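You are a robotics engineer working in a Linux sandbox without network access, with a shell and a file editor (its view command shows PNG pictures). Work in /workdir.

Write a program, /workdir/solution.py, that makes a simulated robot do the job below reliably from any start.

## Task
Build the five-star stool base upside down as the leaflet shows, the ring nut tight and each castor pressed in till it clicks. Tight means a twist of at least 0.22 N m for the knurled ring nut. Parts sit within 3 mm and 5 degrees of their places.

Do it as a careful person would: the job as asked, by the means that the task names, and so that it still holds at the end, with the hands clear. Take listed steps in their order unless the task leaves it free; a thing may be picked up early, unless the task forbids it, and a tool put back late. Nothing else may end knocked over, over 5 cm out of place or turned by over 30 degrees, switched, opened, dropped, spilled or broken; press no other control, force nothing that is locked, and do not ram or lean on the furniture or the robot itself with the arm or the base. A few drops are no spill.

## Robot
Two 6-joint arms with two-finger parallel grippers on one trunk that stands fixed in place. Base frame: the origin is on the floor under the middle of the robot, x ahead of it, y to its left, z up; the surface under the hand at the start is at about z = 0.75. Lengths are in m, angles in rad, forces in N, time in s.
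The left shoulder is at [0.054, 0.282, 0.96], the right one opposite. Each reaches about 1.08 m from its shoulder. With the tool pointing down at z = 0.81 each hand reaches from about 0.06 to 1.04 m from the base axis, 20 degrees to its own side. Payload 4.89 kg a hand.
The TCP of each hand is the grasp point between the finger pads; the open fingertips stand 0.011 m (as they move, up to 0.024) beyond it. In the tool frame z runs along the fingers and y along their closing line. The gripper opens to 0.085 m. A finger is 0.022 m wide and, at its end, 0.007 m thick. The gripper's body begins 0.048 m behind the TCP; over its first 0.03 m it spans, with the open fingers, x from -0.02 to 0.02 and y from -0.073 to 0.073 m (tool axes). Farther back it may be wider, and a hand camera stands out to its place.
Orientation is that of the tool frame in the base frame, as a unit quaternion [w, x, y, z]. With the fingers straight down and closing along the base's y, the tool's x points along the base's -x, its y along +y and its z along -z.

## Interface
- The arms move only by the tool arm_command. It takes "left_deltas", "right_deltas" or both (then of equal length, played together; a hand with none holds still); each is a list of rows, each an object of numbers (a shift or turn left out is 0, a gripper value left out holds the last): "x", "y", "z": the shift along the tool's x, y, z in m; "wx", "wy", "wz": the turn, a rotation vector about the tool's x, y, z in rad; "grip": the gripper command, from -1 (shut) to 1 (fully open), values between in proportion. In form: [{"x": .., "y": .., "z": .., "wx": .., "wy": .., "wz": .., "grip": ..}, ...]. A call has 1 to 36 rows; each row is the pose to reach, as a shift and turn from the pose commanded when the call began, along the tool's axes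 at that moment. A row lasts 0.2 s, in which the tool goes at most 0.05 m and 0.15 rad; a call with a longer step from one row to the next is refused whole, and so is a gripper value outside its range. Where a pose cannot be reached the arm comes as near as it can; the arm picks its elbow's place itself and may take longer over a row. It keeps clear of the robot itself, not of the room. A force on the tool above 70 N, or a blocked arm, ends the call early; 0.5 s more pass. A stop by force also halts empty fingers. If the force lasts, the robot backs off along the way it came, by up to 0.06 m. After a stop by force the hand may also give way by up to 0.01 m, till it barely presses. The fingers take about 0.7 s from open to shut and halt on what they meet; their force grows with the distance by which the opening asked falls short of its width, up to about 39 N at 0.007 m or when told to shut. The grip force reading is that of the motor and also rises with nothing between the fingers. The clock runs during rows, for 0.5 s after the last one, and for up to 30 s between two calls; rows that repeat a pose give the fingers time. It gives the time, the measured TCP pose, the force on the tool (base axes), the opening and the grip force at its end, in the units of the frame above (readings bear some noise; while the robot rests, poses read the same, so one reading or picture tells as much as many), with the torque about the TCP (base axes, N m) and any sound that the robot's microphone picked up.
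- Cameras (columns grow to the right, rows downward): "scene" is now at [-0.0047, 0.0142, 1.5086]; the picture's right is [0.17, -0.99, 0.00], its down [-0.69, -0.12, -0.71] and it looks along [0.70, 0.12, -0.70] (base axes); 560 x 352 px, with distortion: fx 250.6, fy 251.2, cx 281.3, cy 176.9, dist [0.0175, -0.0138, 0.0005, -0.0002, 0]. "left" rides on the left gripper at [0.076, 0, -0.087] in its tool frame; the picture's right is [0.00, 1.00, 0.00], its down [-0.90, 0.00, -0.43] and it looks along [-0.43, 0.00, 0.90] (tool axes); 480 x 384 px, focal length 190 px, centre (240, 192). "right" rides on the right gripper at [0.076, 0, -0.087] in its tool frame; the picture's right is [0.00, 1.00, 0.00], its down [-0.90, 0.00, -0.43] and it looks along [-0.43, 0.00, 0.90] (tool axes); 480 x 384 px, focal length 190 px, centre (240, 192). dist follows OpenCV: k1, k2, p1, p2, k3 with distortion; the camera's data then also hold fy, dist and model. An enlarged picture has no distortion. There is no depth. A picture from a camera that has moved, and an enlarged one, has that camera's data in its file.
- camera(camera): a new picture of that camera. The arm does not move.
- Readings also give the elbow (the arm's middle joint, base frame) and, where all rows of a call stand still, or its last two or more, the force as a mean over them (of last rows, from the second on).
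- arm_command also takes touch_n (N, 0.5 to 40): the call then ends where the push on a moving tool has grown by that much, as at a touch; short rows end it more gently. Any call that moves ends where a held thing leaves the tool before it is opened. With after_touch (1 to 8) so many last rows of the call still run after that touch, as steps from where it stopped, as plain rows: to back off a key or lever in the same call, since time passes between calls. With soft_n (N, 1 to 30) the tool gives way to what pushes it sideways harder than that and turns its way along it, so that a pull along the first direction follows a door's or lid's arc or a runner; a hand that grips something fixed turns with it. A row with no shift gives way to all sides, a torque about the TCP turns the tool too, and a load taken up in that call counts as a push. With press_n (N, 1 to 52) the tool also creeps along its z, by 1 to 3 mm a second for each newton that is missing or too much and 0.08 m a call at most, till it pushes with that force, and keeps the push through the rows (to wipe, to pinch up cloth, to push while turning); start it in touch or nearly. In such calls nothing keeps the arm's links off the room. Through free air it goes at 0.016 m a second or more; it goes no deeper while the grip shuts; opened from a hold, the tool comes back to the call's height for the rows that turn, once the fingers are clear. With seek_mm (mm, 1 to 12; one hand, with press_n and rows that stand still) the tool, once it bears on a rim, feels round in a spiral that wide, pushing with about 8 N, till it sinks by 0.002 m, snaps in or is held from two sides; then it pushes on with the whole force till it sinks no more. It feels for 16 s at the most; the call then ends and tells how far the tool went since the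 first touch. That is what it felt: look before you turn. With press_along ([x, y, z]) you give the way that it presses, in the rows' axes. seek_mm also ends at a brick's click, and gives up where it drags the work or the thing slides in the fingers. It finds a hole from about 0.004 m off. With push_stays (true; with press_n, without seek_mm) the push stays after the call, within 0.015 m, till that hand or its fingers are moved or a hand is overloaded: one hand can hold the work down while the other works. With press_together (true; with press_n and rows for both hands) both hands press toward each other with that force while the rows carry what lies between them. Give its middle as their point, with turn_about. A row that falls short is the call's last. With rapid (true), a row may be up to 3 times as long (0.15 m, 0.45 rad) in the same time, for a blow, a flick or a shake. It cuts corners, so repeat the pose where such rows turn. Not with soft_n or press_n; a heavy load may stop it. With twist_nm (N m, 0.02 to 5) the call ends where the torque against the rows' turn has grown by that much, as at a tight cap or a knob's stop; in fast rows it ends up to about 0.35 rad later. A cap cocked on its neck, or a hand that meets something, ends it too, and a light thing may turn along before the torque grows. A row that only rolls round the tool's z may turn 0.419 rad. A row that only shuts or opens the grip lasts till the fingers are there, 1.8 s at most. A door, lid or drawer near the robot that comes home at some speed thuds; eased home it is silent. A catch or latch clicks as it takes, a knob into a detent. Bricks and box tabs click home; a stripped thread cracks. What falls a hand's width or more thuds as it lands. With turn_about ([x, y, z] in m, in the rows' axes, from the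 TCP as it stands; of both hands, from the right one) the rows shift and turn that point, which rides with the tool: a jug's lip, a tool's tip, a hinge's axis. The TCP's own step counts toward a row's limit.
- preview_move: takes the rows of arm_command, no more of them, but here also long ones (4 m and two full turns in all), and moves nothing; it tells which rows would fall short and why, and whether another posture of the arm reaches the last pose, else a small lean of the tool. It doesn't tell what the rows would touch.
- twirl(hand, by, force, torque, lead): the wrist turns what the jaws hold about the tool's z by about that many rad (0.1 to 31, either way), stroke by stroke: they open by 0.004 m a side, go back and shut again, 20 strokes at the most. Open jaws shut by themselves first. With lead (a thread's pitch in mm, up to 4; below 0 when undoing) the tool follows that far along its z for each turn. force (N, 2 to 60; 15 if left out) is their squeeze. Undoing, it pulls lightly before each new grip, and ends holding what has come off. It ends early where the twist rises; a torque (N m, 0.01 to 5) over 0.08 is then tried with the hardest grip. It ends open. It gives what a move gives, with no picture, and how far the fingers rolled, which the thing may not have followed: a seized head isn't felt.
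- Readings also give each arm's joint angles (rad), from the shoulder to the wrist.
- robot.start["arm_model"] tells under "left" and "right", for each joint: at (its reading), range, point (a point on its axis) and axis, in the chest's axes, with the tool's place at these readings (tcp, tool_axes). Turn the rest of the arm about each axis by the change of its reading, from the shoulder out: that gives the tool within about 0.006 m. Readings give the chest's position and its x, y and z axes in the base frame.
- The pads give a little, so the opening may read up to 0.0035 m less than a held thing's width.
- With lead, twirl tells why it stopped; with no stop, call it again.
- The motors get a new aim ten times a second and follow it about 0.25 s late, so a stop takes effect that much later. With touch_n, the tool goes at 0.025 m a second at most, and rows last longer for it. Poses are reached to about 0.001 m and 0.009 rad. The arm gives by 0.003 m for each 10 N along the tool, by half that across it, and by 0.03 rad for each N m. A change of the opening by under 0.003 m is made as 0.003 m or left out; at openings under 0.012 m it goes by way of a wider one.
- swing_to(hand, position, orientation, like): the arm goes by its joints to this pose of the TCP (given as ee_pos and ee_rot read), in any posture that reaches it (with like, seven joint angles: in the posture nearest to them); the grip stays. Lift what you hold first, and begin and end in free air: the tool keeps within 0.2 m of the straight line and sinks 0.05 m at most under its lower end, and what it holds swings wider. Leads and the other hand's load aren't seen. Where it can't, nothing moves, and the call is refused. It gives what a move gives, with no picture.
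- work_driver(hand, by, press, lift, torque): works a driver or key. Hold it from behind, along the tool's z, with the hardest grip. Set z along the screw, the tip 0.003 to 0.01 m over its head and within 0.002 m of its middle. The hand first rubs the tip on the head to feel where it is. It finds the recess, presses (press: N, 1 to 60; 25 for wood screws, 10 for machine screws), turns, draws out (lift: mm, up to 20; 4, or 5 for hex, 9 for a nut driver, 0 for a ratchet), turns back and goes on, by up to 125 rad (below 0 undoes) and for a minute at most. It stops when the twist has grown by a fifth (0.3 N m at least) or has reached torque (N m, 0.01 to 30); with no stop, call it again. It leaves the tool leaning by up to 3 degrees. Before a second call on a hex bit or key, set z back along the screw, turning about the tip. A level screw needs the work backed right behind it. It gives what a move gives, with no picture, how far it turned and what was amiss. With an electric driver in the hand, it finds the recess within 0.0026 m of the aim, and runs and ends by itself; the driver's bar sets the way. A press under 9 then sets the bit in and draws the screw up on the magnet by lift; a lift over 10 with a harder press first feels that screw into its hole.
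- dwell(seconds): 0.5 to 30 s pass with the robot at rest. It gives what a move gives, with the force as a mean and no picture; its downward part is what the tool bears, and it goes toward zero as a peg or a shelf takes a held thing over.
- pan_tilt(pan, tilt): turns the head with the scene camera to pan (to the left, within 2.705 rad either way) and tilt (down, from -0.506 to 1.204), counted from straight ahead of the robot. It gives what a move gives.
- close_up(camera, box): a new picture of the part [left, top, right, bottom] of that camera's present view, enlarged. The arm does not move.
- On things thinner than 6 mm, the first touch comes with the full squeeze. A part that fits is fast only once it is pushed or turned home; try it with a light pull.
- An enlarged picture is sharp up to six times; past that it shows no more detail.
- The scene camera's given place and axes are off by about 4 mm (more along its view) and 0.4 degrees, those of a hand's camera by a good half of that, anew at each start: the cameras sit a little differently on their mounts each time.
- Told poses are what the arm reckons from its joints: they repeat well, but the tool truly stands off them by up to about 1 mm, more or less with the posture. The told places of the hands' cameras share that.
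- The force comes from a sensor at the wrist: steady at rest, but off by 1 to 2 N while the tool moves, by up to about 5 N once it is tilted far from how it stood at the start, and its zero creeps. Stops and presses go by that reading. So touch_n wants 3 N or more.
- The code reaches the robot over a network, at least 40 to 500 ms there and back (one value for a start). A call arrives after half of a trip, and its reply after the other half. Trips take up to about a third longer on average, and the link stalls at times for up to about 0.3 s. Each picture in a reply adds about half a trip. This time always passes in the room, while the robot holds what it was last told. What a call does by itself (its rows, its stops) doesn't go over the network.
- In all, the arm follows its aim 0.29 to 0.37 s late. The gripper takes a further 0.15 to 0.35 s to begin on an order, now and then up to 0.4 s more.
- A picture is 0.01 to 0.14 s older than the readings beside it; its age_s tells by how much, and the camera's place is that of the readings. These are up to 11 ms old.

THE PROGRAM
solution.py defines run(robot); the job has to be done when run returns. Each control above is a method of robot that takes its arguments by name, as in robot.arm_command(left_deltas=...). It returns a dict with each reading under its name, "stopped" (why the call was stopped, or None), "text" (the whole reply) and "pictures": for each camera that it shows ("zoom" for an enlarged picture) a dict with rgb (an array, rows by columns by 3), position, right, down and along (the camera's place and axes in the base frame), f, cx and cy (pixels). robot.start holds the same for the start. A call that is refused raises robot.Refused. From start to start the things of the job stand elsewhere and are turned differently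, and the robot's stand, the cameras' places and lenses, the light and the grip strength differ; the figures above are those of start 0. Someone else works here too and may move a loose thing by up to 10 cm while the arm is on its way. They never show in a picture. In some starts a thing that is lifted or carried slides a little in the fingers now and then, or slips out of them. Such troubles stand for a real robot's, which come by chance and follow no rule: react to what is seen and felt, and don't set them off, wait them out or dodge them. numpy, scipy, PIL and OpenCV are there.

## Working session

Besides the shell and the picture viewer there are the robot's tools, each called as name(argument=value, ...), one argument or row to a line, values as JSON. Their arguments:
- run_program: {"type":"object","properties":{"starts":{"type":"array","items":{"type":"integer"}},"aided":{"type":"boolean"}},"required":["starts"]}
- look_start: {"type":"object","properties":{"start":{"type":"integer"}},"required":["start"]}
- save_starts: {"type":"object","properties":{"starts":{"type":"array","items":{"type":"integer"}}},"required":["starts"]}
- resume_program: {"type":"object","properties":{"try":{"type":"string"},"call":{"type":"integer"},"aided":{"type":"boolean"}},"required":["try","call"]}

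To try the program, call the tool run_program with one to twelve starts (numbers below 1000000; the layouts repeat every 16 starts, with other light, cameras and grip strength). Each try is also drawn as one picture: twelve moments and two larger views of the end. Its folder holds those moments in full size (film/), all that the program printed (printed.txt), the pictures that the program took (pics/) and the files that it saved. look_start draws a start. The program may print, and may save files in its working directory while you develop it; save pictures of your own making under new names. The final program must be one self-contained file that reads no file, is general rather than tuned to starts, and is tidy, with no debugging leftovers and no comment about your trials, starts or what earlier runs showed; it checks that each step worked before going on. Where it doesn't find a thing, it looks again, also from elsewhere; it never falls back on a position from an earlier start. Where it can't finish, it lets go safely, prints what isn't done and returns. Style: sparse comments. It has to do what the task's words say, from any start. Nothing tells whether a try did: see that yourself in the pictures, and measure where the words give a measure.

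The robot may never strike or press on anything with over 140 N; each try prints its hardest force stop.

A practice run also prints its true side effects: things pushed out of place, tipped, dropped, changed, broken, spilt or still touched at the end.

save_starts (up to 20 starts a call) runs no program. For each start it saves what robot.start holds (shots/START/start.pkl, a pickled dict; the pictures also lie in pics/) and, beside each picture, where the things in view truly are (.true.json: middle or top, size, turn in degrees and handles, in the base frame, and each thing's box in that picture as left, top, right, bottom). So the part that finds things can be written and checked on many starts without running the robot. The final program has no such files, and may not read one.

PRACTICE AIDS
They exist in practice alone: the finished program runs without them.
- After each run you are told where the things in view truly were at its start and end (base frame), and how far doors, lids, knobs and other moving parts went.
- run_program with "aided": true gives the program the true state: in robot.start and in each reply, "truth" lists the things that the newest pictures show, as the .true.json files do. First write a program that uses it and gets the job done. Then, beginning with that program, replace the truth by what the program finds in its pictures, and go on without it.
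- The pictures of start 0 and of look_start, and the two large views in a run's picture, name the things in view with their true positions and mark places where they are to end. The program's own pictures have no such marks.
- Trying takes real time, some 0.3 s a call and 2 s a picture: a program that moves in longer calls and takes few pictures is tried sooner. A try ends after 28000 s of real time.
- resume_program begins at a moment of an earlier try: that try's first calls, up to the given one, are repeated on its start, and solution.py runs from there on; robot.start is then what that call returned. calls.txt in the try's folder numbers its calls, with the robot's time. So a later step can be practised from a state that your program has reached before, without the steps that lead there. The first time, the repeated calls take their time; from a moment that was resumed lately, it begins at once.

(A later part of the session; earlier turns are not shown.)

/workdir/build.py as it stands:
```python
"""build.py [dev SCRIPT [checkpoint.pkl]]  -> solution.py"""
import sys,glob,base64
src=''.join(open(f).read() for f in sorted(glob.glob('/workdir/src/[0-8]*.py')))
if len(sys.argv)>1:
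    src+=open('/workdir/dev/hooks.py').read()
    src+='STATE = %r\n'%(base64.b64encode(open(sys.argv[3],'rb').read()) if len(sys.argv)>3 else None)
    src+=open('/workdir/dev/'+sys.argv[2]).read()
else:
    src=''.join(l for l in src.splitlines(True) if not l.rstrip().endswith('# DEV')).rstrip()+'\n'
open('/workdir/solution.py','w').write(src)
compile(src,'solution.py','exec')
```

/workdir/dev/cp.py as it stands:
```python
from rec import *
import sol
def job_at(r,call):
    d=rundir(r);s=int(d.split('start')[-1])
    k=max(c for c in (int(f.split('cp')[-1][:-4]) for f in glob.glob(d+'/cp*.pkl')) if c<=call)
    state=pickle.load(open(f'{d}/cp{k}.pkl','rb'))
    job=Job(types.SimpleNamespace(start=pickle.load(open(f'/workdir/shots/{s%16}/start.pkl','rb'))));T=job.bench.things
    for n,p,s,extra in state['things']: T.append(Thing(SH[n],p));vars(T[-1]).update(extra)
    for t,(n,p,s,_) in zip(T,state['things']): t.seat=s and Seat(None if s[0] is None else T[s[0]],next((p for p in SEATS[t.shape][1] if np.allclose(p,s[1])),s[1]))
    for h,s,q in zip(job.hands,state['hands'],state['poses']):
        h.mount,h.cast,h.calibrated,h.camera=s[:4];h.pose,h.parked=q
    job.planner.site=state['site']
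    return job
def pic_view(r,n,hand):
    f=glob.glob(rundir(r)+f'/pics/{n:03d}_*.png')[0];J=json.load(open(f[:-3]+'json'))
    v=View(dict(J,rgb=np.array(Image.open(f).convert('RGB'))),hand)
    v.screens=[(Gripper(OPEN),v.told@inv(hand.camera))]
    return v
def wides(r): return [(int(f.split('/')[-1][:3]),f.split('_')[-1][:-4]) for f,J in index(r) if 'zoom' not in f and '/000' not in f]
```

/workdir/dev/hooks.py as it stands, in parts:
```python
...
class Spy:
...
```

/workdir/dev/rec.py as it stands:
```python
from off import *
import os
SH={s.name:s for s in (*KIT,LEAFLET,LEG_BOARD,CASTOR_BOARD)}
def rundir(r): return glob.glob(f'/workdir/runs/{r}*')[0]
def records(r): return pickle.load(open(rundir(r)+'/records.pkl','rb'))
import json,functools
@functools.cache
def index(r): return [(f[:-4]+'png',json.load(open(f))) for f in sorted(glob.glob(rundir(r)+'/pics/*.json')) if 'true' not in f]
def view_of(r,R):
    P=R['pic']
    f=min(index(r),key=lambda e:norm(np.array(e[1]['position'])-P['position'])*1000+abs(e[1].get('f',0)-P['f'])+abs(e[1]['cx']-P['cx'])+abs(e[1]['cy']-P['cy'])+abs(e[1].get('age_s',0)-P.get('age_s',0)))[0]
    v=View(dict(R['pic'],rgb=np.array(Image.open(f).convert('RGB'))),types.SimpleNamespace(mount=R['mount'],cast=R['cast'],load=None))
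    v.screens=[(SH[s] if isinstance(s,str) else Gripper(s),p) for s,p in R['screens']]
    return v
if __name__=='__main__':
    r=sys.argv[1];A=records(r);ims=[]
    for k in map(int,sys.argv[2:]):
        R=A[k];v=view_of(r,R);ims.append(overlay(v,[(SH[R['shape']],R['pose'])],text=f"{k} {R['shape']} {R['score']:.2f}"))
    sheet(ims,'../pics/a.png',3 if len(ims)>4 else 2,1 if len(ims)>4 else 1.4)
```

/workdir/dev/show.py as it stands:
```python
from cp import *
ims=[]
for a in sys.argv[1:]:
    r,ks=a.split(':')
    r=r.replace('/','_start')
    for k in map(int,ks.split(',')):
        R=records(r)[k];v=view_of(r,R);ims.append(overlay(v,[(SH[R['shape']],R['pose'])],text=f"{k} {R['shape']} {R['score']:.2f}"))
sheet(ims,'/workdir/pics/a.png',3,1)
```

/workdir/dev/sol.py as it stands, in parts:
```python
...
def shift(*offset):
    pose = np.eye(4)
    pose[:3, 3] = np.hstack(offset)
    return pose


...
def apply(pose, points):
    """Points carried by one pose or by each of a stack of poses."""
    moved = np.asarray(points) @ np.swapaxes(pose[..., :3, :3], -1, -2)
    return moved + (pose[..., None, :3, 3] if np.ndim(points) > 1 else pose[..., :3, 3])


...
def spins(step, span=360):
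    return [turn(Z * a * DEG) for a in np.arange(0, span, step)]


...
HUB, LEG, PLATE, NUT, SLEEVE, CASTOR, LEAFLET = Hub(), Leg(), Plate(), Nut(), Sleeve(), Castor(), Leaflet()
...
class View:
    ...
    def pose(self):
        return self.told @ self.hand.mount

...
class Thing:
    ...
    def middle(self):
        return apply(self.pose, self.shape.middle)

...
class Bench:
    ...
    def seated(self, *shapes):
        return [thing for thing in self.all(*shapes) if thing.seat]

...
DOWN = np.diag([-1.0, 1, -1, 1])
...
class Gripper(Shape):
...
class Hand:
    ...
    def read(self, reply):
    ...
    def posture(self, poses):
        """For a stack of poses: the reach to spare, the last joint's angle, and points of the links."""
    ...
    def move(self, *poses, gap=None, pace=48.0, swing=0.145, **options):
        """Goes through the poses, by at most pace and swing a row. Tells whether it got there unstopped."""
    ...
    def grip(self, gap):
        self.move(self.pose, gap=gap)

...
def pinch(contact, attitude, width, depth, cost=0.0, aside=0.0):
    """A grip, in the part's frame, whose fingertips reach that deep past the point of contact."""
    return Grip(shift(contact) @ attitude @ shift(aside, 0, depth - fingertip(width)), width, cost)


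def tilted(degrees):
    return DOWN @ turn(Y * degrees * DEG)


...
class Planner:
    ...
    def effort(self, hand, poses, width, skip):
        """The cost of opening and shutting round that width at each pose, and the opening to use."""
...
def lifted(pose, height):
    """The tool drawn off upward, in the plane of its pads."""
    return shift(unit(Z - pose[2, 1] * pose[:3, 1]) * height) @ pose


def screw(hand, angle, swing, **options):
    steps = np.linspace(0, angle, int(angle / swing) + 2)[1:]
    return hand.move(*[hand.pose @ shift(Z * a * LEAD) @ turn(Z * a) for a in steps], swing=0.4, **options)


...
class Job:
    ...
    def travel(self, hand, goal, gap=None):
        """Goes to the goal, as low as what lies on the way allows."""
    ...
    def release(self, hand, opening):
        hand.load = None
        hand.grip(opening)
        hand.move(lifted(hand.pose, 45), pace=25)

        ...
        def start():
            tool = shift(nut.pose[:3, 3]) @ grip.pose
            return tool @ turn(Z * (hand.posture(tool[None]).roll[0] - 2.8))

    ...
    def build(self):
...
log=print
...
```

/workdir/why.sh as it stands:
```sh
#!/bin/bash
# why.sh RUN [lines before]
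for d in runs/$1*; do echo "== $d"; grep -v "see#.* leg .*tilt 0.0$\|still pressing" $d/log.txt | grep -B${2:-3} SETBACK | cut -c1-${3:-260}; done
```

run_program(
  starts=[12,45,14,15,32,5,7,9],
)

```text
start 12: the program ran to its end; ended at 1168 s after 620 calls; force stops 0; side effects: none; picture: runs/022_start12/film.png
truly, at the start (base frame, m): slotted hub middle [0.79, 0.138, 0.783], turned -25.0 degrees; aluminium leg middle [0.608, 0.475, 0.777], turned -90.0 degrees; nylon sleeve middle [0.607, -0.183, 0.771], turned -74.0 degrees; aluminium leg middle [0.664, 0.475, 0.777], turned -90.0 degrees; nylon sleeve middle [0.773, -0.073, 0.76], turned 157.0 degrees; aluminium leg middle [0.72, 0.476, 0.777], turned -90.0 degrees; nylon sleeve middle [0.567, -0.106, 0.762], turned -33.0 degrees; aluminium leg middle [0.776, 0.476, 0.777], turned -90.0 degrees; nylon sleeve middle [0.988, -0.115, 0.762], turned -104.0 degrees; aluminium leg middle [0.832, 0.476, 0.777], turned -90.0 degrees; nylon sleeve middle [0.836, -0.118, 0.771], turned 50.0 degrees; retaining plate middle [0.922, 0.522, 0.767], turned -90.0 degrees; push-in castor middle [0.565, -0.301, 0.782], turned -22.0 degrees; push-in castor middle [0.751, -0.213, 0.783], turned -169.0 degrees; push-in castor middle [0.754, -0.307, 0.783], turned 12.0 degrees; push-in castor middle [0.82, -0.213, 0.803], turned -90.0 degrees
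truly, at the end (base frame, m): slotted hub middle [0.723, 0.133, 0.783], turned -56.0 degrees; aluminium leg middle [0.626, 0.203, 0.768], turned 142.0 degrees; nylon sleeve middle [0.785, 0.314, 0.776], turned -33.0 degrees; aluminium leg middle [0.759, 0.243, 0.768], turned 71.0 degrees; aluminium leg middle [0.839, 0.128, 0.768], turned -1.0 degrees; aluminium leg middle [0.753, 0.016, 0.768], turned -73.0 degrees; nylon sleeve middle [0.557, 0.022, 0.776], turned -92.0 degrees; aluminium leg middle [0.619, 0.064, 0.768], turned -146.0 degrees; retaining plate middle [0.72, 0.13, 0.794], turned -123.0 degrees; push-in castor middle [0.553, 0.259, 0.81], turned 142.0 degrees; push-in castor middle [0.544, 0.013, 0.81], turned -146.0 degrees; push-in castor middle [0.79, 0.329, 0.81], turned 71.0 degrees; push-in castor middle [0.779, -0.071, 0.81], turned -74.0 degrees; push-in castor middle [0.93, 0.126, 0.81], turned 0.0 degrees; knurled ring nut middle [0.719, 0.13, 0.809], turned -127.0 degrees
Trying again: the fingers missed a sleeve.
Trying again: a sleeve slipped out of the fingers.
Trying again: a leg slipped out of the fingers.
The base is built.

start 45: the program ran to its end; ended at 1271 s after 648 calls; force stops 0; side effects: none; picture: runs/022_start45/film.png
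truly, at the start (base frame, m): slotted hub middle [0.73, 0.259, 0.783], turned -146.0 degrees; aluminium leg middle [0.625, 0.561, 0.777], turned -90.0 degrees; nylon sleeve middle [0.552, -0.095, 0.76], turned 55.0 degrees; aluminium leg middle [0.681, 0.561, 0.777], turned -90.0 degrees; nylon sleeve middle [0.662, 0.012, 0.76], turned 148.0 degrees; aluminium leg middle [0.737, 0.562, 0.777], turned -90.0 degrees; nylon sleeve middle [0.615, -0.073, 0.771], turned 90.0 degrees; aluminium leg middle [0.793, 0.562, 0.777], turned -90.0 degrees; nylon sleeve middle [0.786, -0.045, 0.771], turned 60.0 degrees; aluminium leg middle [0.849, 0.562, 0.777], turned -90.0 degrees; nylon sleeve middle [0.944, 0.013, 0.762], turned -159.0 degrees; retaining plate middle [0.94, 0.608, 0.767], turned -90.0 degrees; push-in castor middle [0.562, -0.197, 0.78], turned 170.0 degrees; push-in castor middle [0.681, -0.14, 0.789], turned 71.0 degrees; push-in castor middle [0.664, -0.264, 0.774], turned 127.0 degrees; push-in castor middle [0.801, -0.151, 0.783], turned 159.0 degrees
truly, at the end (base frame, m): slotted hub middle [0.737, 0.22, 0.783], turned -126.0 degrees; aluminium leg middle [0.77, 0.109, 0.768], turned -72.0 degrees; nylon sleeve middle [0.794, 0.037, 0.776], turned -87.0 degrees; aluminium leg middle [0.637, 0.292, 0.768], turned 145.0 degrees; nylon sleeve middle [0.577, 0.106, 0.776], turned 100.0 degrees; aluminium leg middle [0.772, 0.335, 0.768], turned 71.0 degrees; aluminium leg middle [0.853, 0.221, 0.768], turned 0.0 degrees; nylon sleeve middle [0.575, 0.335, 0.776], turned 85.0 degrees; aluminium leg middle [0.638, 0.152, 0.768], turned -143.0 degrees; nylon sleeve middle [0.929, 0.221, 0.776], turned -140.0 degrees; retaining plate middle [0.734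, 0.223, 0.794], turned -104.0 degrees; push-in castor middle [0.945, 0.221, 0.81], turned 0.0 degrees; push-in castor middle [0.565, 0.097, 0.81], turned -143.0 degrees; push-in castor middle [0.562, 0.344, 0.81], turned 145.0 degrees; push-in castor middle [0.802, 0.421, 0.81], turned 71.0 degrees; push-in castor middle [0.798, 0.022, 0.81], turned -71.0 degrees
Trying again: a leg slipped out of the fingers.
Trying again: the fingers missed a sleeve.
Trying again: a castor is not in its seat.
The base is built.

start 14: the program ran to its end; ended at 1186 s after 596 calls; force stops 0; side effects: none; picture: runs/022_start14/film.png
truly, at the start (base frame, m): slotted hub middle [0.835, 0.383, 0.783], turned 99.0 degrees; aluminium leg middle [0.611, 0.681, 0.777], turned -91.0 degrees; nylon sleeve middle [0.777, 0.021, 0.771], turned 62.0 degrees; aluminium leg middle [0.667, 0.68, 0.777], turned -91.0 degrees; nylon sleeve middle [0.705, 0.035, 0.771], turned 23.0 degrees; aluminium leg middle [0.723, 0.679, 0.777], turned -91.0 degrees; nylon sleeve middle [0.763, 0.082, 0.771], turned 11.0 degrees; aluminium leg middle [0.779, 0.678, 0.777], turned -91.0 degrees; nylon sleeve middle [0.865, 0.192, 0.762], turned -33.0 degrees; aluminium leg middle [0.835, 0.677, 0.777], turned -91.0 degrees; nylon sleeve middle [0.821, 0.123, 0.762], turned 151.0 degrees; retaining plate middle [0.927, 0.721, 0.767], turned -91.0 degrees; push-in castor middle [0.613, -0.108, 0.783], turned 27.0 degrees; push-in castor middle [0.615, -0.017, 0.783], turned 30.0 degrees; push-in castor middle [0.75, -0.085, 0.803], turned -90.0 degrees; push-in castor middle [0.852, -0.025, 0.783], turned -81.0 degrees
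truly, at the end (base frame, m): slotted hub middle [0.727, 0.332, 0.783], turned 88.0 degrees; aluminium leg middle [0.636, 0.404, 0.768], turned 143.0 degrees; aluminium leg middle [0.769, 0.444, 0.768], turned 72.0 degrees; nylon sleeve middle [0.79, 0.145, 0.776], turned 31.0 degrees; aluminium leg middle [0.633, 0.263, 0.768], turned -144.0 degrees; nylon sleeve middle [0.572, 0.219, 0.776], turned 15.0 degrees; aluminium leg middle [0.85, 0.33, 0.768], turned 0.0 degrees; aluminium leg middle [0.766, 0.217, 0.768], turned -72.0 degrees; retaining plate middle [0.73, 0.332, 0.794], turned -122.0 degrees; push-in castor middle [0.794, 0.13, 0.81], turned -73.0 degrees; push-in castor middle [0.563, 0.459, 0.81], turned 143.0 degrees; push-in castor middle [0.798, 0.531, 0.81], turned 72.0 degrees; push-in castor middle [0.941, 0.329, 0.81], turned 0.0 degrees; push-in castor middle [0.559, 0.21, 0.81], turned -145.0 degrees; knurled ring nut middle [0.731, 0.331, 0.809], turned 29.0 degrees
Trying again: a leg slipped out of the fingers.
Trying again: a retaining plate slipped out of the fingers.
Trying again: a castor slipped out of the fingers.
The base is built.

start 15: the program ran to its end; ended at 974 s after 514 calls; force stops 0; side effects: none; picture: runs/022_start15/film.png
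truly, at the start (base frame, m): slotted hub middle [0.746, 0.217, 0.783], turned -163.0 degrees; aluminium leg middle [0.607, 0.574, 0.777], turned -90.0 degrees; nylon sleeve middle [0.646, 0.022, 0.759], turned 180.0 degrees; aluminium leg middle [0.663, 0.574, 0.777], turned -90.0 degrees; nylon sleeve middle [0.621, -0.122, 0.771], turned -1.0 degrees; aluminium leg middle [0.719, 0.574, 0.777], turned -90.0 degrees; nylon sleeve middle [0.595, -0.032, 0.771], turned -178.0 degrees; aluminium leg middle [0.775, 0.574, 0.777], turned -90.0 degrees; nylon sleeve middle [0.865, 0.067, 0.762], turned -16.0 degrees; aluminium leg middle [0.831, 0.574, 0.777], turned -90.0 degrees; nylon sleeve middle [0.907, 0.013, 0.762], turned -147.0 degrees; retaining plate middle [0.922, 0.62, 0.767], turned -90.0 degrees; push-in castor middle [0.57, -0.202, 0.783], turned -135.0 degrees; push-in castor middle [0.716, -0.1, 0.783], turned 150.0 degrees; push-in castor middle [0.74, -0.199, 0.783], turned 55.0 degrees; push-in castor middle [0.876, -0.139, 0.783], turned -147.0 degrees
truly, at the end (base frame, m): slotted hub middle [0.729, 0.224, 0.783], turned 160.0 degrees; aluminium leg middle [0.636, 0.302, 0.768], turned 142.0 degrees; nylon sleeve middle [0.79, 0.042, 0.776], turned 141.0 degrees; aluminium leg middle [0.77, 0.341, 0.768], turned 71.0 degrees; aluminium leg middle [0.85, 0.226, 0.768], turned 0.0 degrees; nylon sleeve middle [0.926, 0.226, 0.776], turned -148.0 degrees; aluminium leg middle [0.766, 0.114, 0.768], turned -72.0 degrees; nylon sleeve middle [0.795, 0.412, 0.776], turned 12.0 degrees; aluminium leg middle [0.631, 0.162, 0.768], turned -146.0 degrees; nylon sleeve middle [0.569, 0.119, 0.776], turned -151.0 degrees; retaining plate middle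 [0.73, 0.228, 0.794], turned -122.0 degrees; push-in castor middle [0.556, 0.11, 0.81], turned -145.0 degrees; push-in castor middle [0.799, 0.427, 0.81], turned 75.0 degrees; push-in castor middle [0.795, 0.027, 0.81], turned -73.0 degrees; push-in castor middle [0.564, 0.358, 0.81], turned 143.0 degrees; push-in castor middle [0.941, 0.225, 0.81], turned 0.0 degrees
The base is built.

start 32: the program ran to its end; ended at 1028 s after 553 calls; force stops 1, the hardest at 108 N; side effects: none; picture: runs/022_start32/film.png
truly, at the start (base frame, m): slotted hub middle [0.823, 0.167, 0.783], turned -49.0 degrees; aluminium leg middle [0.607, 0.525, 0.777], turned -90.0 degrees; nylon sleeve middle [0.58, -0.252, 0.771], turned -141.0 degrees; aluminium leg middle [0.663, 0.525, 0.777], turned -90.0 degrees; nylon sleeve middle [0.763, -0.091, 0.771], turned -55.0 degrees; aluminium leg middle [0.719, 0.525, 0.777], turned -90.0 degrees; nylon sleeve middle [0.715, -0.09, 0.771], turned -56.0 degrees; aluminium leg middle [0.775, 0.525, 0.777], turned -90.0 degrees; nylon sleeve middle [0.796, -0.011, 0.762], turned 110.0 degrees; aluminium leg middle [0.831, 0.525, 0.777], turned -90.0 degrees; nylon sleeve middle [0.897, -0.112, 0.771], turned -69.0 degrees; retaining plate middle [0.922, 0.57, 0.767], turned -90.0 degrees; push-in castor middle [0.591, -0.164, 0.785], turned 168.0 degrees; push-in castor middle [0.668, -0.158, 0.803], turned -91.0 degrees; push-in castor middle [0.82, -0.256, 0.783], turned -62.0 degrees; push-in castor middle [1.004, -0.111, 0.774], turned 104.0 degrees
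truly, at the end (base frame, m): slotted hub middle [0.724, 0.183, 0.783], turned -58.0 degrees; aluminium leg middle [0.762, 0.293, 0.768], turned 70.0 degrees; aluminium leg middle [0.84, 0.177, 0.768], turned -1.0 degrees; nylon sleeve middle [0.568, 0.302, 0.776], turned -38.0 degrees; aluminium leg middle [0.753, 0.067, 0.768], turned -73.0 degrees; nylon sleeve middle [0.916, 0.175, 0.776], turned -31.0 degrees; aluminium leg middle [0.628, 0.256, 0.768], turned 142.0 degrees; nylon sleeve middle [0.788, 0.365, 0.776], turned 139.0 degrees; aluminium leg middle [0.621, 0.115, 0.768], turned -146.0 degrees; nylon sleeve middle [0.775, -0.006, 0.776], turned -50.0 degrees; retaining plate middle [0.72, 0.181, 0.794], turned -132.0 degrees; push-in castor middle [0.792, 0.38, 0.81], turned 74.0 degrees; push-in castor middle [0.546, 0.064, 0.81], turned -145.0 degrees; push-in castor middle [0.931, 0.175, 0.81], turned -2.0 degrees; push-in castor middle [0.555, 0.31, 0.81], turned 149.0 degrees; push-in castor middle [0.779, -0.021, 0.81], turned -74.0 degrees
Trying again: a leg was not found.
The base is built.

start 5: the program ran to its end; ended at 902 s after 474 calls; force stops 0; side effects: none; picture: runs/022_start5/film.png
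truly, at the start (base frame, m): slotted hub middle [0.797, 0.175, 0.783], turned -60.0 degrees; aluminium leg middle [0.62, 0.446, 0.777], turned -88.0 degrees; nylon sleeve middle [0.762, -0.221, 0.771], turned -83.0 degrees; aluminium leg middle [0.676, 0.448, 0.777], turned -88.0 degrees; nylon sleeve middle [0.71, -0.11, 0.771], turned 2.0 degrees; aluminium leg middle [0.732, 0.451, 0.777], turned -88.0 degrees; nylon sleeve middle [0.746, -0.137, 0.771], turned -90.0 degrees; aluminium leg middle [0.788, 0.453, 0.777], turned -88.0 degrees; nylon sleeve middle [0.842, 0.013, 0.762], turned -88.0 degrees; aluminium leg middle [0.844, 0.456, 0.777], turned -88.0 degrees; nylon sleeve middle [0.848, -0.116, 0.771], turned -81.0 degrees; retaining plate middle [0.933, 0.505, 0.767], turned -88.0 degrees; push-in castor middle [0.654, -0.222, 0.783], turned -131.0 degrees; push-in castor middle [0.595, -0.185, 0.783], turned -41.0 degrees; push-in castor middle [0.661, -0.349, 0.777], turned -130.0 degrees; push-in castor middle [0.82, -0.213, 0.803], turned -90.0 degrees
truly, at the end (base frame, m): slotted hub middle [0.717, 0.122, 0.783], turned -58.0 degrees; aluminium leg middle [0.746, 0.005, 0.768], turned -74.0 degrees; aluminium leg middle [0.621, 0.195, 0.768], turned 142.0 degrees; nylon sleeve middle [0.783, 0.302, 0.776], turned 24.0 degrees; aluminium leg middle [0.757, 0.231, 0.768], turned 70.0 degrees; nylon sleeve middle [0.909, 0.111, 0.776], turned -76.0 degrees; aluminium leg middle [0.833, 0.114, 0.768], turned -2.0 degrees; nylon sleeve middle [0.562, 0.242, 0.776], turned -84.0 degrees; aluminium leg middle [0.615, 0.054, 0.768], turned -146.0 degrees; nylon sleeve middle [0.767, -0.068, 0.776], turned -73.0 degrees; retaining plate middle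 [0.715, 0.119, 0.794], turned -120.0 degrees; push-in castor middle [0.549, 0.251, 0.81], turned 143.0 degrees; push-in castor middle [0.788, 0.317, 0.81], turned 69.0 degrees; push-in castor middle [0.925, 0.111, 0.81], turned -1.0 degrees; push-in castor middle [0.771, -0.083, 0.81], turned -74.0 degrees; push-in castor middle [0.539, 0.002, 0.81], turned -147.0 degrees
The base is built.

start 7: the program ran to its end; ended at 1200 s after 626 calls; force stops 0; side effects: none; picture: runs/022_start7/film.png
truly, at the start (base frame, m): slotted hub middle [0.837, 0.177, 0.783], turned 84.0 degrees; aluminium leg middle [0.607, 0.524, 0.777], turned -90.0 degrees; nylon sleeve middle [0.618, -0.113, 0.771], turned 58.0 degrees; aluminium leg middle [0.663, 0.524, 0.777], turned -90.0 degrees; nylon sleeve middle [0.552, -0.094, 0.759], turned -95.0 degrees; aluminium leg middle [0.719, 0.524, 0.777], turned -90.0 degrees; nylon sleeve middle [0.652, -0.049, 0.762], turned -91.0 degrees; aluminium leg middle [0.775, 0.524, 0.777], turned -90.0 degrees; nylon sleeve middle [0.798, -0.088, 0.771], turned -45.0 degrees; aluminium leg middle [0.831, 0.524, 0.777], turned -90.0 degrees; nylon sleeve middle [0.894, -0.141, 0.771], turned 5.0 degrees; retaining plate middle [0.922, 0.57, 0.767], turned -90.0 degrees; push-in castor middle [0.654, -0.202, 0.783], turned -27.0 degrees; push-in castor middle [0.741, -0.162, 0.783], turned -15.0 degrees; push-in castor middle [0.794, -0.24, 0.783], turned 7.0 degrees; push-in castor middle [0.968, -0.177, 0.774], turned 125.0 degrees
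truly, at the end (base frame, m): slotted hub middle [0.726, 0.182, 0.783], turned 88.0 degrees; aluminium leg middle [0.769, 0.295, 0.768], turned 71.0 degrees; nylon sleeve middle [0.794, 0.366, 0.776], turned 103.0 degrees; aluminium leg middle [0.849, 0.179, 0.768], turned -1.0 degrees; nylon sleeve middle [0.569, 0.073, 0.776], turned 47.0 degrees; aluminium leg middle [0.764, 0.068, 0.768], turned -73.0 degrees; nylon sleeve middle [0.573, 0.298, 0.776], turned -69.0 degrees; aluminium leg middle [0.634, 0.253, 0.768], turned 144.0 degrees; nylon sleeve middle [0.925, 0.178, 0.776], turned -31.0 degrees; aluminium leg middle [0.631, 0.115, 0.768], turned -146.0 degrees; nylon sleeve middle [0.786, -0.004, 0.776], turned 21.0 degrees; retaining plate middle [0.73, 0.181, 0.794], turned -120.0 degrees; push-in castor middle [0.56, 0.307, 0.81], turned 143.0 degrees; push-in castor middle [0.556, 0.064, 0.81], turned -144.0 degrees; push-in castor middle [0.799, 0.381, 0.81], turned 71.0 degrees; push-in castor middle [0.941, 0.178, 0.81], turned 0.0 degrees
Trying again: a leg slipped out of the fingers.
Trying again: a leg slipped out of the fingers.
The base is built.

start 9: the program ran to its end; ended at 948 s after 484 calls; force stops 0; side effects: none; picture: runs/022_start9/film.png
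truly, at the start (base frame, m): slotted hub middle [0.759, 0.28, 0.783], turned -71.0 degrees; aluminium leg middle [0.599, 0.576, 0.777], turned -91.0 degrees; nylon sleeve middle [0.568, -0.227, 0.762], turned 180.0 degrees; aluminium leg middle [0.655, 0.574, 0.777], turned -91.0 degrees; nylon sleeve middle [0.764, -0.092, 0.771], turned 123.0 degrees; aluminium leg middle [0.711, 0.573, 0.777], turned -91.0 degrees; nylon sleeve middle [0.707, -0.024, 0.771], turned -139.0 degrees; aluminium leg middle [0.767, 0.572, 0.777], turned -91.0 degrees; nylon sleeve middle [0.794, 0.103, 0.762], turned -21.0 degrees; aluminium leg middle [0.823, 0.57, 0.777], turned -91.0 degrees; nylon sleeve middle [0.821, -0.017, 0.771], turned 165.0 degrees; retaining plate middle [0.979, 0.609, 0.765], turned -75.0 degrees; push-in castor middle [0.636, -0.188, 0.783], turned 55.0 degrees; push-in castor middle [0.712, -0.127, 0.783], turned -57.0 degrees; push-in castor middle [0.809, -0.202, 0.783], turned -67.0 degrees; push-in castor middle [0.82, -0.113, 0.803], turned -90.0 degrees
truly, at the end (base frame, m): slotted hub middle [0.747, 0.249, 0.783], turned -76.0 degrees; aluminium leg middle [0.628, 0.218, 0.768], turned -165.0 degrees; nylon sleeve middle [0.925, 0.178, 0.776], turned -143.0 degrees; aluminium leg middle [0.679, 0.348, 0.768], turned 123.0 degrees; nylon sleeve middle [0.866, 0.399, 0.776], turned 160.0 degrees; aluminium leg middle [0.818, 0.34, 0.768], turned 51.0 degrees; nylon sleeve middle [0.555, 0.199, 0.776], turned -130.0 degrees; aluminium leg middle [0.855, 0.205, 0.768], turned -21.0 degrees; nylon sleeve middle [0.638, 0.411, 0.776], turned 9.0 degrees; aluminium leg middle [0.736, 0.129, 0.768], turned -93.0 degrees; nylon sleeve middle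 [0.732, 0.054, 0.776], turned 162.0 degrees; retaining plate middle [0.742, 0.248, 0.794], turned -99.0 degrees; push-in castor middle [0.54, 0.194, 0.81], turned -165.0 degrees; push-in castor middle [0.629, 0.425, 0.81], turned 123.0 degrees; push-in castor middle [0.876, 0.411, 0.81], turned 52.0 degrees; push-in castor middle [0.73, 0.038, 0.81], turned -94.0 degrees
The base is built.
```

```bash
cd /workdir && ./why.sh 022 4 190; grep -B8 -A4 "STOP" runs/022_start32/log.txt | grep -v TOUCH | grep -B8 -A4 "STOP.*force" | cut -c1-330
```

```text
== runs/022_start12
[71 t94 c53] site [717.04 130.33 750.  ] 0.0 1.42
[75 t141 c54]   see#33 sleeve 0.96 moved [-0.57  1.39  4.02] [ 0.07 -5.01 -0.87] at [773.04 -83.54 762.25] tilt 79.63
[75 t141 c54] carry sleeve right cost 4.24 [773.71 -68.8  764.95] to spot [657.04 290.33 749.7 ] tilts 29.63 50.0
[78 t147 c54]   grip 0.0 23 [-0.2  0.1  0.6]
[78 t147 c54] SETBACK the fingers missed a sleeve
--
[101 t191 c63]   see#37 sleeve 0.86 moved [-1.61  0.85  0.08] [-30.17  -6.84  -5.96] at [ 757.6  -100.91  760.02] tilt 78.33
[101 t191 c63] carry sleeve left cost 8.0 [772.02 -98.12 763.06] to spot [667.49 279.88 757.85] tilts 1.67 0.0
[104 t197 c63]   grip 22.4 23 [ 0.1 -0.6  0.3]
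[106 t201 c63]    STOP arm_command stopped in row 12 (left hand): the held thing left the tool; the commanded pose is now the measured one
[106 t201 c63] SETBACK a sleeve slipped out of the fingers
--
[155 t273 c69] carry leg left cost 0.68 [608.63 475.71 786.36] to seat [715.71 129.43 749.09] tilts 0.0 0.0
[158 t279 c69]   grip 28.3 28.3 [ 0.2 -0.1 -0.4]
[160 t282 c69]    STOP arm_command stopped in row 5 (left hand): the held thing left the tool; the commanded pose is now the measured one
[160 t282 c69]    EXTRA arm_command {'heard': 'thud'}
[160 t282 c69] SETBACK a leg slipped out of the fingers
== runs/022_start14
[159 t304 c63]   down [ 0.76  0.1  -0.5 ] [-0.9 -0.2  2.7]
[164 t316 c64] carry leg left cost 1.05 [611.35 681.58 786.15] to seat [730.14 331.79 748.85] tilts 0.0 0.0
[167 t322 c64]   grip 28.4 28.3 [-0.5 -0.4  1.8]
[169 t325 c64]    STOP arm_command stopped in row 4 (left hand): the held thing left the tool; the commanded pose is now the measured one
[169 t325 c64] SETBACK a leg slipped out of the fingers
--
[221 t414 c72]   see#81 retaining plate 0.87 moved [ 1.74  2.7  -4.27] [ 0.    0.   -0.01] at [927.44 721.21 758.44] tilt 0.0
[221 t414 c73] carry retaining plate left cost 1.83 [927.44 721.21 768.44] to seat [729.57 331.46 784.89] tilts 10.0 10.0
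[224 t421 c73]   grip 54.0 55.4 [-0.6  0.  -0.1]
[226 t424 c73]    STOP arm_command stopped in row 4 (left hand): the held thing left the tool; the commanded pose is now the measured one
[226 t424 c73] SETBACK a retaining plate slipped out of the fingers
--
[491 t938 c110]   see#171 castor 0.89 moved [-1.14 -1.14 -0.83] [ 0.  -0.   0.2] at [581.49 -79.44 781.16] tilt 90.0
[491 t938 c114] carry castor left cost 3.8 [ 622.18 -123.89  781.16] to spot [711.76 129.1  774.5 ] tilts 0.0 0.0
[494 t950 c114]   grip 57.5 58.03 [-0.4 -0.6  1. ]
[496 t957 c114]    STOP arm_command stopped in row 24 (left hand): the held thing left the tool; the commanded pose is now the measured one
[496 t957 c114] SETBACK a castor slipped out of the fingers
== runs/022_start15
== runs/022_start32
[165 t306 c101]   off [-0.18  0.25 37.28] [-0.13 -0.13 -0.37]
[168 t310 c101]   enter [-0.   -0.35 27.88] [-0.7 -0.1 -0.8] -0.9
[169 t312 c101]    STOP arm_command stopped in row 1 (left hand): TOUCH
[169 t312 c101]   down [-0.6  -0.45 -0.52] [-1.3  0.  -1.1]
[172 t315 c102] SETBACK a leg was not found
== runs/022_start45
[145 t271 c61]   down [0.59 0.13 0.13] [-0.1  1.  -2. ]
[150 t281 c62] carry leg left cost 1.25 [681.48 561.29 787.01] to seat [734.96 222.45 749.09] tilts 0.0 0.0
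[153 t287 c62]   grip 28.5 28.3 [0.  0.6 0. ]
[155 t296 c62]    STOP arm_command stopped in row 36 (left hand): the held thing left the tool; the commanded pose is now the measured one
[155 t296 c62] SETBACK a leg slipped out of the fingers
--
[413 t745 c129]   see#169 sleeve 0.8 moved [0.42 0.08 0.15] [-0.11  0.06  0.31] at [823.43 213.29 795.35] tilt 99.32
[415 t753 c130]   see#170 sleeve 0.83 moved [-10.01   8.08  38.6 ] [  1.85 -11.51   1.  ] at [813.26 221.29 833.36] tilt 96.99
[415 t753 c130] carry sleeve left cost 4.86 [813.95 236.16 831.53] to spot [654.1  382.41 749.7 ] tilts 46.99 50.0
[418 t760 c130]   grip 0.0 23 [-0.4  1.7 -1.3]
[418 t760 c130] SETBACK the fingers missed a sleeve
--
[509 t948 c153]   enter [ 0.37 -0.18 12.82] [-2.5  1.7  0.8] 1.3
[510 t950 c153]    STOP arm_command stopped in row 1 (left hand): TOUCH
[510 t950 c153]   down [ 1.56 -1.28  2.12] [-2.5  1.8  3.4]
[514 t957 c153]   see#199 castor 0.84 moved [-5.13 -5.11 -0.75] [-0.   -0.    0.65] at [574.12 334.22 768.35] tilt 0.0
[514 t957 c153] SETBACK a castor is not in its seat
== runs/022_start5
== runs/022_start7
[130 t220 c59]   down [-0.29  0.3   1.05] [ 0.4 -0.6  0.8]
[135 t227 c59] carry leg left cost 0.72 [776.   525.74 787.86] to seat [727.8  180.58 749.65] tilts 0.0 0.0
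[138 t233 c59]   grip 28.4 28.3 [ 0.3 -0.6  0.4]
[140 t238 c59]    STOP arm_command stopped in row 18 (left hand): the held thing left the tool; the commanded pose is now the measured one
[140 t238 c59] SETBACK a leg slipped out of the fingers
--
[167 t279 c70]   cand 0 leg [929. 233. 779.] 3 0.77
[170 t284 c71] carry leg left cost 0.55 [927.07 232.86 779.02] to seat [729.94 181.89 749.65] tilts 0.0 0.0
[173 t290 c71]   grip 28.4 28.3 [ 0.7 -0.4 -0.2]
[174 t292 c71]    STOP arm_command stopped in row 2 (left hand): the held thing left the tool; the commanded pose is now the measured one
[174 t292 c71] SETBACK a leg slipped out of the fingers
== runs/022_start9
[291 t523 c117]    EXTRA arm_command {'left_still pressing with': 24}
[291 t523 c117]   twist [-3.9 -0.1 24. ] [-0.38 -0.06  0.16] [-37.09] [719.9 181.7 821.9]
[292 t524 c117]    EXTRA arm_command {'left_still pressing with': 24}
[292 t524 c117]   twist [-4.8 -1.8 22.7] [ 0.93 -0.46  0.4 ] [-38.25] [719.8 181.8 821.8]
[293 t525 c117]    EXTRA arm_command {'left_still pressing with': 24}
[293 t525 c117]   twist [-2.8  1.2 26.1] [ 0.56 -0.49  0.42] [-39.84] [720.4 181.7 821.6]
[294 t526 c117]    EXTRA arm_command {'left_still pressing with': 24}
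[294 t526 c117]   twist [-5.5 -5.7 24.3] [ 0.56 -0.43 -0.03] [-41.5] [720.3 181.3 821.7]
[295 t527 c117]    STOP arm_command stopped in row 2 (left hand): the force on the tool passed its limit at 108 N (the readings are from after the stop); the commanded pose is now the measured one
[295 t527 c117]    EXTRA arm_command {'stops so far': '1, the hardest at 108 N'}
[295 t527 c117]   twist [-7.4 -1.1  4.1] [-0.25  0.2  -0.07] [-42.09] [719.2 180.3 821.3]
[296 t528 c117]    EXTRA arm_command {'left_still pressing with': 24, 'stops so far': '1, the hardest at 108 N'}
[296 t528 c117]   twist [-4.   3.3 17. ] [-0.79  0.43  0.16] [-42.72] [720.7 180.4 821.5]
```

```bash
cd /workdir && for d in runs/022* runs/021*; do echo -n "${d: -2}: "; grep "twist\|  nut\|torque grew" $d/log.txt | sed 's/.*twist \[\([^]]*\)\] \[\([^]]*\)\] \[\([^]]*\)\].*/\1 \2 \3/; s/.*  nut \([^ ]*\) .*/n \1/; s/.*row \([0-9]*\).*torque grew.*/S \1/' | awk '{if($1=="n"||$1=="S")printf "%s%.1f ",$1,$2; else printf "%.2f ",$6}'; echo; done; grep "twist\|  nut\|torque grew\|limit" runs/022_start32/log.txt | cut -c1-120
```

```text
12: n16.4 n11.0 n6.0 n0.7 S6.0 0.37 0.47 0.34 0.46 
14: n16.1 n10.4 n5.1 n-0.3 S16.0 0.19 -0.21 0.36 0.16 0.32 0.37 0.50 0.16 0.64 
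15: n15.6 n9.9 n6.2 n-0.9 S16.0 -0.12 0.23 0.19 0.59 0.48 
32: n15.8 n10.5 n5.5 n-0.3 S16.0 0.24 0.32 0.25 0.30 0.09 0.17 0.12 0.08 0.42 0.26 0.16 0.40 0.42 -0.03 -0.07 0.16 0.20 0.05 0.33 0.38 0.38 0.83 0.99 
45: n15.7 n10.4 n5.0 n-0.1 S16.0 0.22 0.21 0.46 0.46 0.31 0.43 0.42 0.30 0.02 -0.03 -0.04 0.07 0.36 0.28 0.41 0.43 0.50 
t5: n16.6 n11.0 n5.7 n0.6 S8.0 0.24 0.40 0.31 0.37 0.52 0.67 
t7: n15.0 n9.4 n4.3 n-1.4 S16.0 0.27 0.32 0.31 0.28 0.67 0.15 0.53 
t9: n15.9 n10.4 n5.2 n0.2 S14.0 0.33 0.32 0.56 0.53 
20: n14.6 n9.4 n3.8 n-1.2 S17.0 0.32 0.37 0.44 0.48 
22: n17.0 n11.2 n6.2 n0.9 S36.0 0.20 0.38 0.36 0.33 0.31 0.21 0.19 0.16 -0.09 0.32 0.49 0.58 
24: n15.9 n10.6 n5.2 n-0.2 S16.0 0.21 0.26 0.34 0.28 0.22 0.03 0.04 0.09 0.06 0.06 0.24 0.10 0.45 0.37 -0.14 -0.31 0.56 0.65 0.76 
49: n15.6 n9.8 n5.2 n-0.5 S16.0 -0.12 0.20 0.52 0.34 0.38 0.61 0.70 
50: n16.5 n11.1 n5.7 n0.5 S9.0 0.26 0.21 0.28 0.21 0.25 0.18 0.25 0.39 0.32 0.13 0.13 0.25 0.49 0.05 0.24 0.42 0.76 0.38 0.73 
51: n16.8 n10.9 n5.6 n0.6 S8.0 0.15 0.31 0.44 0.45 0.49 
58: n16.0 n10.3 n5.0 n-0.4 S16.0 0.35 0.19 0.44 0.26 0.36 0.48 0.22 0.46 0.80 
59: n16.3 n10.6 n5.4 n0.2 S14.0 0.29 0.42 0.52 
[249 t437 c116]   nut 15.85 55.6 [-1.1  0.4  1.1] [-0.06 -0.11  0.02]
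[257 t455 c116]   nut 10.48 55.3 [-1.2  0.6  0.6] [-0.08 -0.16  0.  ]
[265 t474 c116]   nut 5.46 56.0 [-0.5 -0.2  1.5] [ 0.03 -0.09 -0.02]
[275 t494 c117]   nut -0.26 56.4 [-0.1 -0.9  1.9] [ 0.15 -0.13 -0.02]
[278 t507 c117]    STOP arm_command stopped in row 16 (left hand): the torque grew by the amount asked; the commanded po
[280 t510 c117]   twist [-5.5  0.4 15.5] [-0.02 -0.01  0.24] [-25.6] [719.  182.3 823.3]
[281 t511 c117]   twist [-5.1  0.4 15.4] [-0.06 -0.06  0.32] [-26.3] [719.  182.3 823. ]
[282 t512 c117]   twist [-5.1  0.3 15.6] [ 0.03 -0.05  0.25] [-27.79] [719.2 182.3 822.8]
[283 t513 c117]   twist [-2.   0.1 14.6] [ 0.1  -0.05  0.3 ] [-29.12] [719.3 182.2 822.6]
[284 t514 c117]   twist [-2.7  1.6 16.5] [-0.1  -0.02  0.09] [-30.51] [719.3 182.3 822.6]
[285 t516 c117]   twist [-1.4  1.1 14.2] [ 0.   -0.01  0.17] [-31.78] [719.3 182.3 822.4]
[286 t517 c117]   twist [-1.8  0.6 16.3] [ 0.04 -0.01  0.12] [-33.05] [719.5 182.2 822.2]
[287 t518 c117]   twist [-2.2  1.2 14.3] [ 0.08 -0.11  0.08] [-34.38] [719.7 181.8 822.2]
[289 t520 c117]   twist [-5.4  2.2 25. ] [ 0.14 -0.05  0.42] [-34.97] [719.7 181.8 822.1]
[290 t522 c117]   twist [-4.2  2.3 22.1] [-0.27 -0.02  0.26] [-35.89] [719.8 181.7 822. ]
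[291 t523 c117]   twist [-3.9 -0.1 24. ] [-0.38 -0.06  0.16] [-37.09] [719.9 181.7 821.9]
[292 t524 c117]   twist [-4.8 -1.8 22.7] [ 0.93 -0.46  0.4 ] [-38.25] [719.8 181.8 821.8]
[293 t525 c117]   twist [-2.8  1.2 26.1] [ 0.56 -0.49  0.42] [-39.84] [720.4 181.7 821.6]
[294 t526 c117]   twist [-5.5 -5.7 24.3] [ 0.56 -0.43 -0.03] [-41.5] [720.3 181.3 821.7]
[295 t527 c117]    STOP arm_command stopped in row 2 (left hand): the force on the tool passed its limit at 108 N (the r
[295 t527 c117]   twist [-7.4 -1.1  4.1] [-0.25  0.2  -0.07] [-42.09] [719.2 180.3 821.3]
[296 t528 c117]   twist [-4.   3.3 17. ] [-0.79  0.43  0.16] [-42.72] [720.7 180.4 821.5]
[298 t531 c117]   twist [-9.5 -3.2 32.9] [ 0.59 -0.37  0.2 ] [-43.47] [721.7 180.  821.4]
[299 t532 c117]   twist [-6.4 -0.8 36.3] [-1.09  0.93  0.05] [-45.08] [722.  179.7 821.3]
[300 t533 c117]   twist [-4.4 -2.5 32.2] [-0.12  0.02  0.33] [-45.45] [722.1 179.6 821.3]
[301 t534 c117]   twist [-4.9 -2.  34.2] [-0.99  0.75  0.38] [-46.37] [722.1 179.7 821.3]
[302 t536 c117]   twist [-5.5 -0.4 33.5] [-0.11  0.37  0.38] [-46.94] [722.1 179.7 821.3]
[303 t537 c117]   twist [-4.3 -1.1 29.5] [-0.3   0.01  0.83] [-48.02] [722.2 179.7 821.3]
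[304 t538 c117]   twist [-3.6 -0.9 30.7] [ 0.07 -0.15  0.99] [-49.02] [722.3 179.7 821.4]
```

```bash
cd /workdir/dev && cat > nut.py <<'E'
class Exp(Job):
    def steady(self):
        hand = self.right
        leg = min(self.bench.seated(LEG), key=lambda leg: leg.middle[1])
        tools = np.array([leg.pose @ pinch((160, 0, 24), tilted(t) @ s, 30, 14).pose for s in spins(180) for t in (20, 25, 30)])
        cost = self.planner.effort(hand, tools, 24, [leg])[0] - (tools @ hand.camera)[:, :3, 3] @ leg.pose[:3, 0] / 100
        log('fork', cost, hand.posture(tools).roll)
        tool = tools[cost.argmin()]
        self.travel(hand, shift(400, -170, 1150) @ DOWN)
        self.travel(hand, lifted(tool, 60), 45)
        hand.parked = False
        hand.move(tool, touch_n=6)
        hand.grip(25)
        log('forked', hand.gap, hand.force, hand.pose[:3, 3] - tool[:3, 3])
    def state(self, hand):
        out = self.robot.camera(camera='left')
        log('   truth', [(t['name'][:9], t.get('turn'), t.get('centre')) for t in out.get('truth', []) if any(w in t['name'] for w in ('nut', 'plate', 'hub'))])
        if not hasattr(self, 'shown'): self.shown = 1; log([t for t in out.get('truth', []) if 'nut' in t['name']])
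    def curve(self, hand, rest, steps, limit):
        for k in range(steps):
            screw(hand, 0.012, 0.012)
            T = [hand.torque[2] - rest]; F = [hand.force]
            for _ in range(4):
                r = self.robot.dwell(seconds=0.5); hand.read(r); self.right.read(r); T.append(hand.torque[2] - rest); F.append(hand.force)
            log('  twist', np.array(T), 'F', np.mean(F, 0), np.std(F, 0).max(), 'roll', hand.posture(hand.pose[None]).roll * 100, hand.pose[2, 3], 'R', self.right.force)
            if k % 4 == 3: self.state(hand)
            if np.median(T) > limit or hand.stopped: break
    def wrench(self, hand, rest):
        self.state(hand)
        if self.robot.start['left_ee_pos'][0] * 1e4 % 2 < 5:
            self.curve(hand, rest, 8, 0.6)
        self.steady()
        self.curve(hand, rest, 30, 0.75)
        self.state(hand)
        self.right.grip(45); self.right.move(lifted(self.right.pose, 60))
        self.release(hand, 72)
        self.state(hand)
        raise KeyboardInterrupt
def run(robot):
    try: Exp(Spy(robot)).build()
    except KeyboardInterrupt: log('END')
E
cat > t6.py <<'E'
from cp import *
for r in '022_start32','022_start9','022_start14':
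    job=job_at(r,400);hand=job.right
    leg=min(job.bench.seated(LEG),key=lambda leg:leg.middle[1])
    tools=np.array([leg.pose@pinch((160,0,24),tilted(t)@s,30,14).pose for s in spins(180) for t in (20,25,30)])
    print(job.planner.effort(hand,tools,24,[leg])[0],hand.posture(tools).roll,(tools@hand.camera)[:,:3,3]@leg.pose[:3,0],tools[0,:3,2],leg.pose[:3,0])
    L=job.left.posture((shift(leg.pose[:3,3]+Z*73)@DOWN)[None]).links[0];print(cdist(L,hand.posture(tools).links[3]).min(),Gripper(25).balls[:,2].max(),apply(tools[5],Gripper(25).balls[:,:3])[:,2].min())
E
export OMP_NUM_THREADS=1 OPENBLAS_NUM_THREADS=1; python3 t6.py; cd ..; head -c 600 shots/0/pics/*left.true.json; python3 build.py dev nut.py
```

```text
[0.77 0.95 1.15 0.77 0.95 1.15] [-1.58 -1.55 -1.52  1.56  1.59  1.62] [156.76 167.14 177.73 299.78 305.08 309.54] [-0.1   0.33 -0.94] [ 0.29 -0.96  0.  ]
252.02332216637845 23.917618410498775 755.0914585190606
[inf inf inf inf inf inf] [-2.06 -2.05 -2.04  1.08  1.09  1.1 ] [-178.12 -167.72 -157.1   -33.97  -28.69  -24.25] [ 0.02  0.34 -0.94] [-0.07 -1.    0.  ]
252.02313189878618 23.917618410498775 754.3667274331565
[1.39 1.4  1.45 1.39 1.4  1.45] [-1.73 -1.71 -1.69  1.41  1.43  1.45] [ 29.33  39.73  50.35 172.97 178.27 182.73] [-0.1   0.33 -0.94] [ 0.31 -0.95  0.  ]
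252.02619712935888 23.917618410498775 755.1956295703372
{"time_s": 0.0, "things": [{"name": "slotted hub", "centre": [0.823, 0.167, 0.783], "size": [0.12, 0.114, 0.066], "yaw": -49.0, "tilt": 0, "foot_top_z": [0.75, 0.816], "box": [166, 183, 225, 238]}, {"name": "aluminium leg", "centre": [0.607, 0.524, 0.777], "size": [0.182, 0.032, 0.036], "yaw": -90.0, "tilt": 0, "foot_top_z": [0.759, 0.795], "box": [343, 94, 475, 116]}, {"name": "nylon sleeve", "centre": [0.579, -0.253, 0.771], "size": [0.023, 0.023, 0.024], "yaw": -141.0, "tilt": 0, "foot_top_z": [0.759, 0.782]}, {"name": "aluminium leg", "centre": [0.663, 0.524, 0.777], "size": [0.182, 0.032,
```

```bash
cd /workdir && sed -i "s/s, 30, 14)/s, 30, 9)/; s/t.get('turn')/t.get('yaw')/; s/t.get('centre'))/t.get('foot_top_z'))/" dev/nut.py && python3 build.py dev nut.py; cd dev;  export OMP_NUM_THREADS=1 OPENBLAS_NUM_THREADS=1; python3 show.py 022/12:33,37 022/45:169,170,199; sed -n '/^\[39[0-9] /,/^\[418 /p' ../runs/022_start45/log.txt | grep -v "leg 0" | cut -c1-170 | tail -22
```

```text
[400 t727 c121]   cand 0 sleeve [525. 456. 760.] 84 0.36
[401 t727 c121]   see#160 sleeve 0.3 moved [ 0.64  5.6  -1.02] [ 13.03 -83.22 -15.75] at [526.11 461.87 744.43] tilt 0.0
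[401 t727 c122]   cand 1 sleeve [528. 297. 762.] 91 0.56
[402 t727 c122]   see#161 sleeve 0.51 moved [ 0.05 -0.24 -0.17] [-0.02 -0.05 -0.71] at [513.44 296.56 761.95] tilt 91.37
[402 t727 c122]   cand 1 sleeve [526. 240. 760.] 83 0.42
[403 t727 c122]   see#162 sleeve 0.32 moved [-3.77 -2.79  0.34] [-5.08 -2.79  7.23] at [511.29 247.21 756.62] tilt 77.53
[403 t727 c122]   cand 1 sleeve [529. 349. 759.] 75 0.41
[404 t727 c122]   see#163 sleeve 0.44 moved [ 0.21 -0.43  0.25] [-1.36 -2.16  8.56] at [528.11 334.09 755.98] tilt 75.94
[404 t727 c122]   cand 1 sleeve [526. 390. 765.] 37 0.41
[405 t727 c123]   see#164 sleeve 0.34 moved [1.05 8.02 0.22] [-12.63  -3.35  -1.41] at [529.31 403.88 751.74] tilt 25.47
[405 t727 c123]   cand 1 sleeve [527. 456. 760.] 85 0.38
[406 t727 c123]   see#165 sleeve 0.52 moved [ 1.51 -9.53  0.3 ] [ 5.12  6.64 -2.65] at [513.6  446.1  760.48] tilt 91.35
[406 t727 c123]   cand 1 sleeve [526. 385. 764.] 3 0.37
[407 t727 c123]   see#166 sleeve 0.37 moved [ 0.13  0.05 -0.25] [-0.2  -0.63  0.03] at [525.69 384.27 748.54] tilt 2.73
[407 t727 c126]   cand 2 sleeve [754. 311. 794.] 120 0.84
[408 t727 c126]   see#167 sleeve 0.64 moved [ -4.07 -16.    -0.22] [10.3  -1.93  5.21] at [762.42 291.05 801.08] tilt 118.48
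[410 t741 c126]   see#168 sleeve 0.55 moved [-3.21 -2.63  1.46] [ 5.4  10.67 -0.4 ] at [760.25 287.79 799.68] tilt 106.65
[412 t745 c129]   cand 2 sleeve [824. 228. 793.] 99 0.8
[413 t745 c129]   see#169 sleeve 0.8 moved [0.42 0.08 0.15] [-0.11  0.06  0.31] at [823.43 213.29 795.35] tilt 99.32
[415 t753 c130]   see#170 sleeve 0.83 moved [-10.01   8.08  38.6 ] [  1.85 -11.51   1.  ] at [813.26 221.29 833.36] tilt 96.99
[415 t753 c130] carry sleeve left cost 4.86 [813.95 236.16 831.53] to spot [654.1  382.41 749.7 ] tilts 46.99 50.0
[418 t760 c130]   grip 0.0 23 [-0.4  1.7 -1.3]
```

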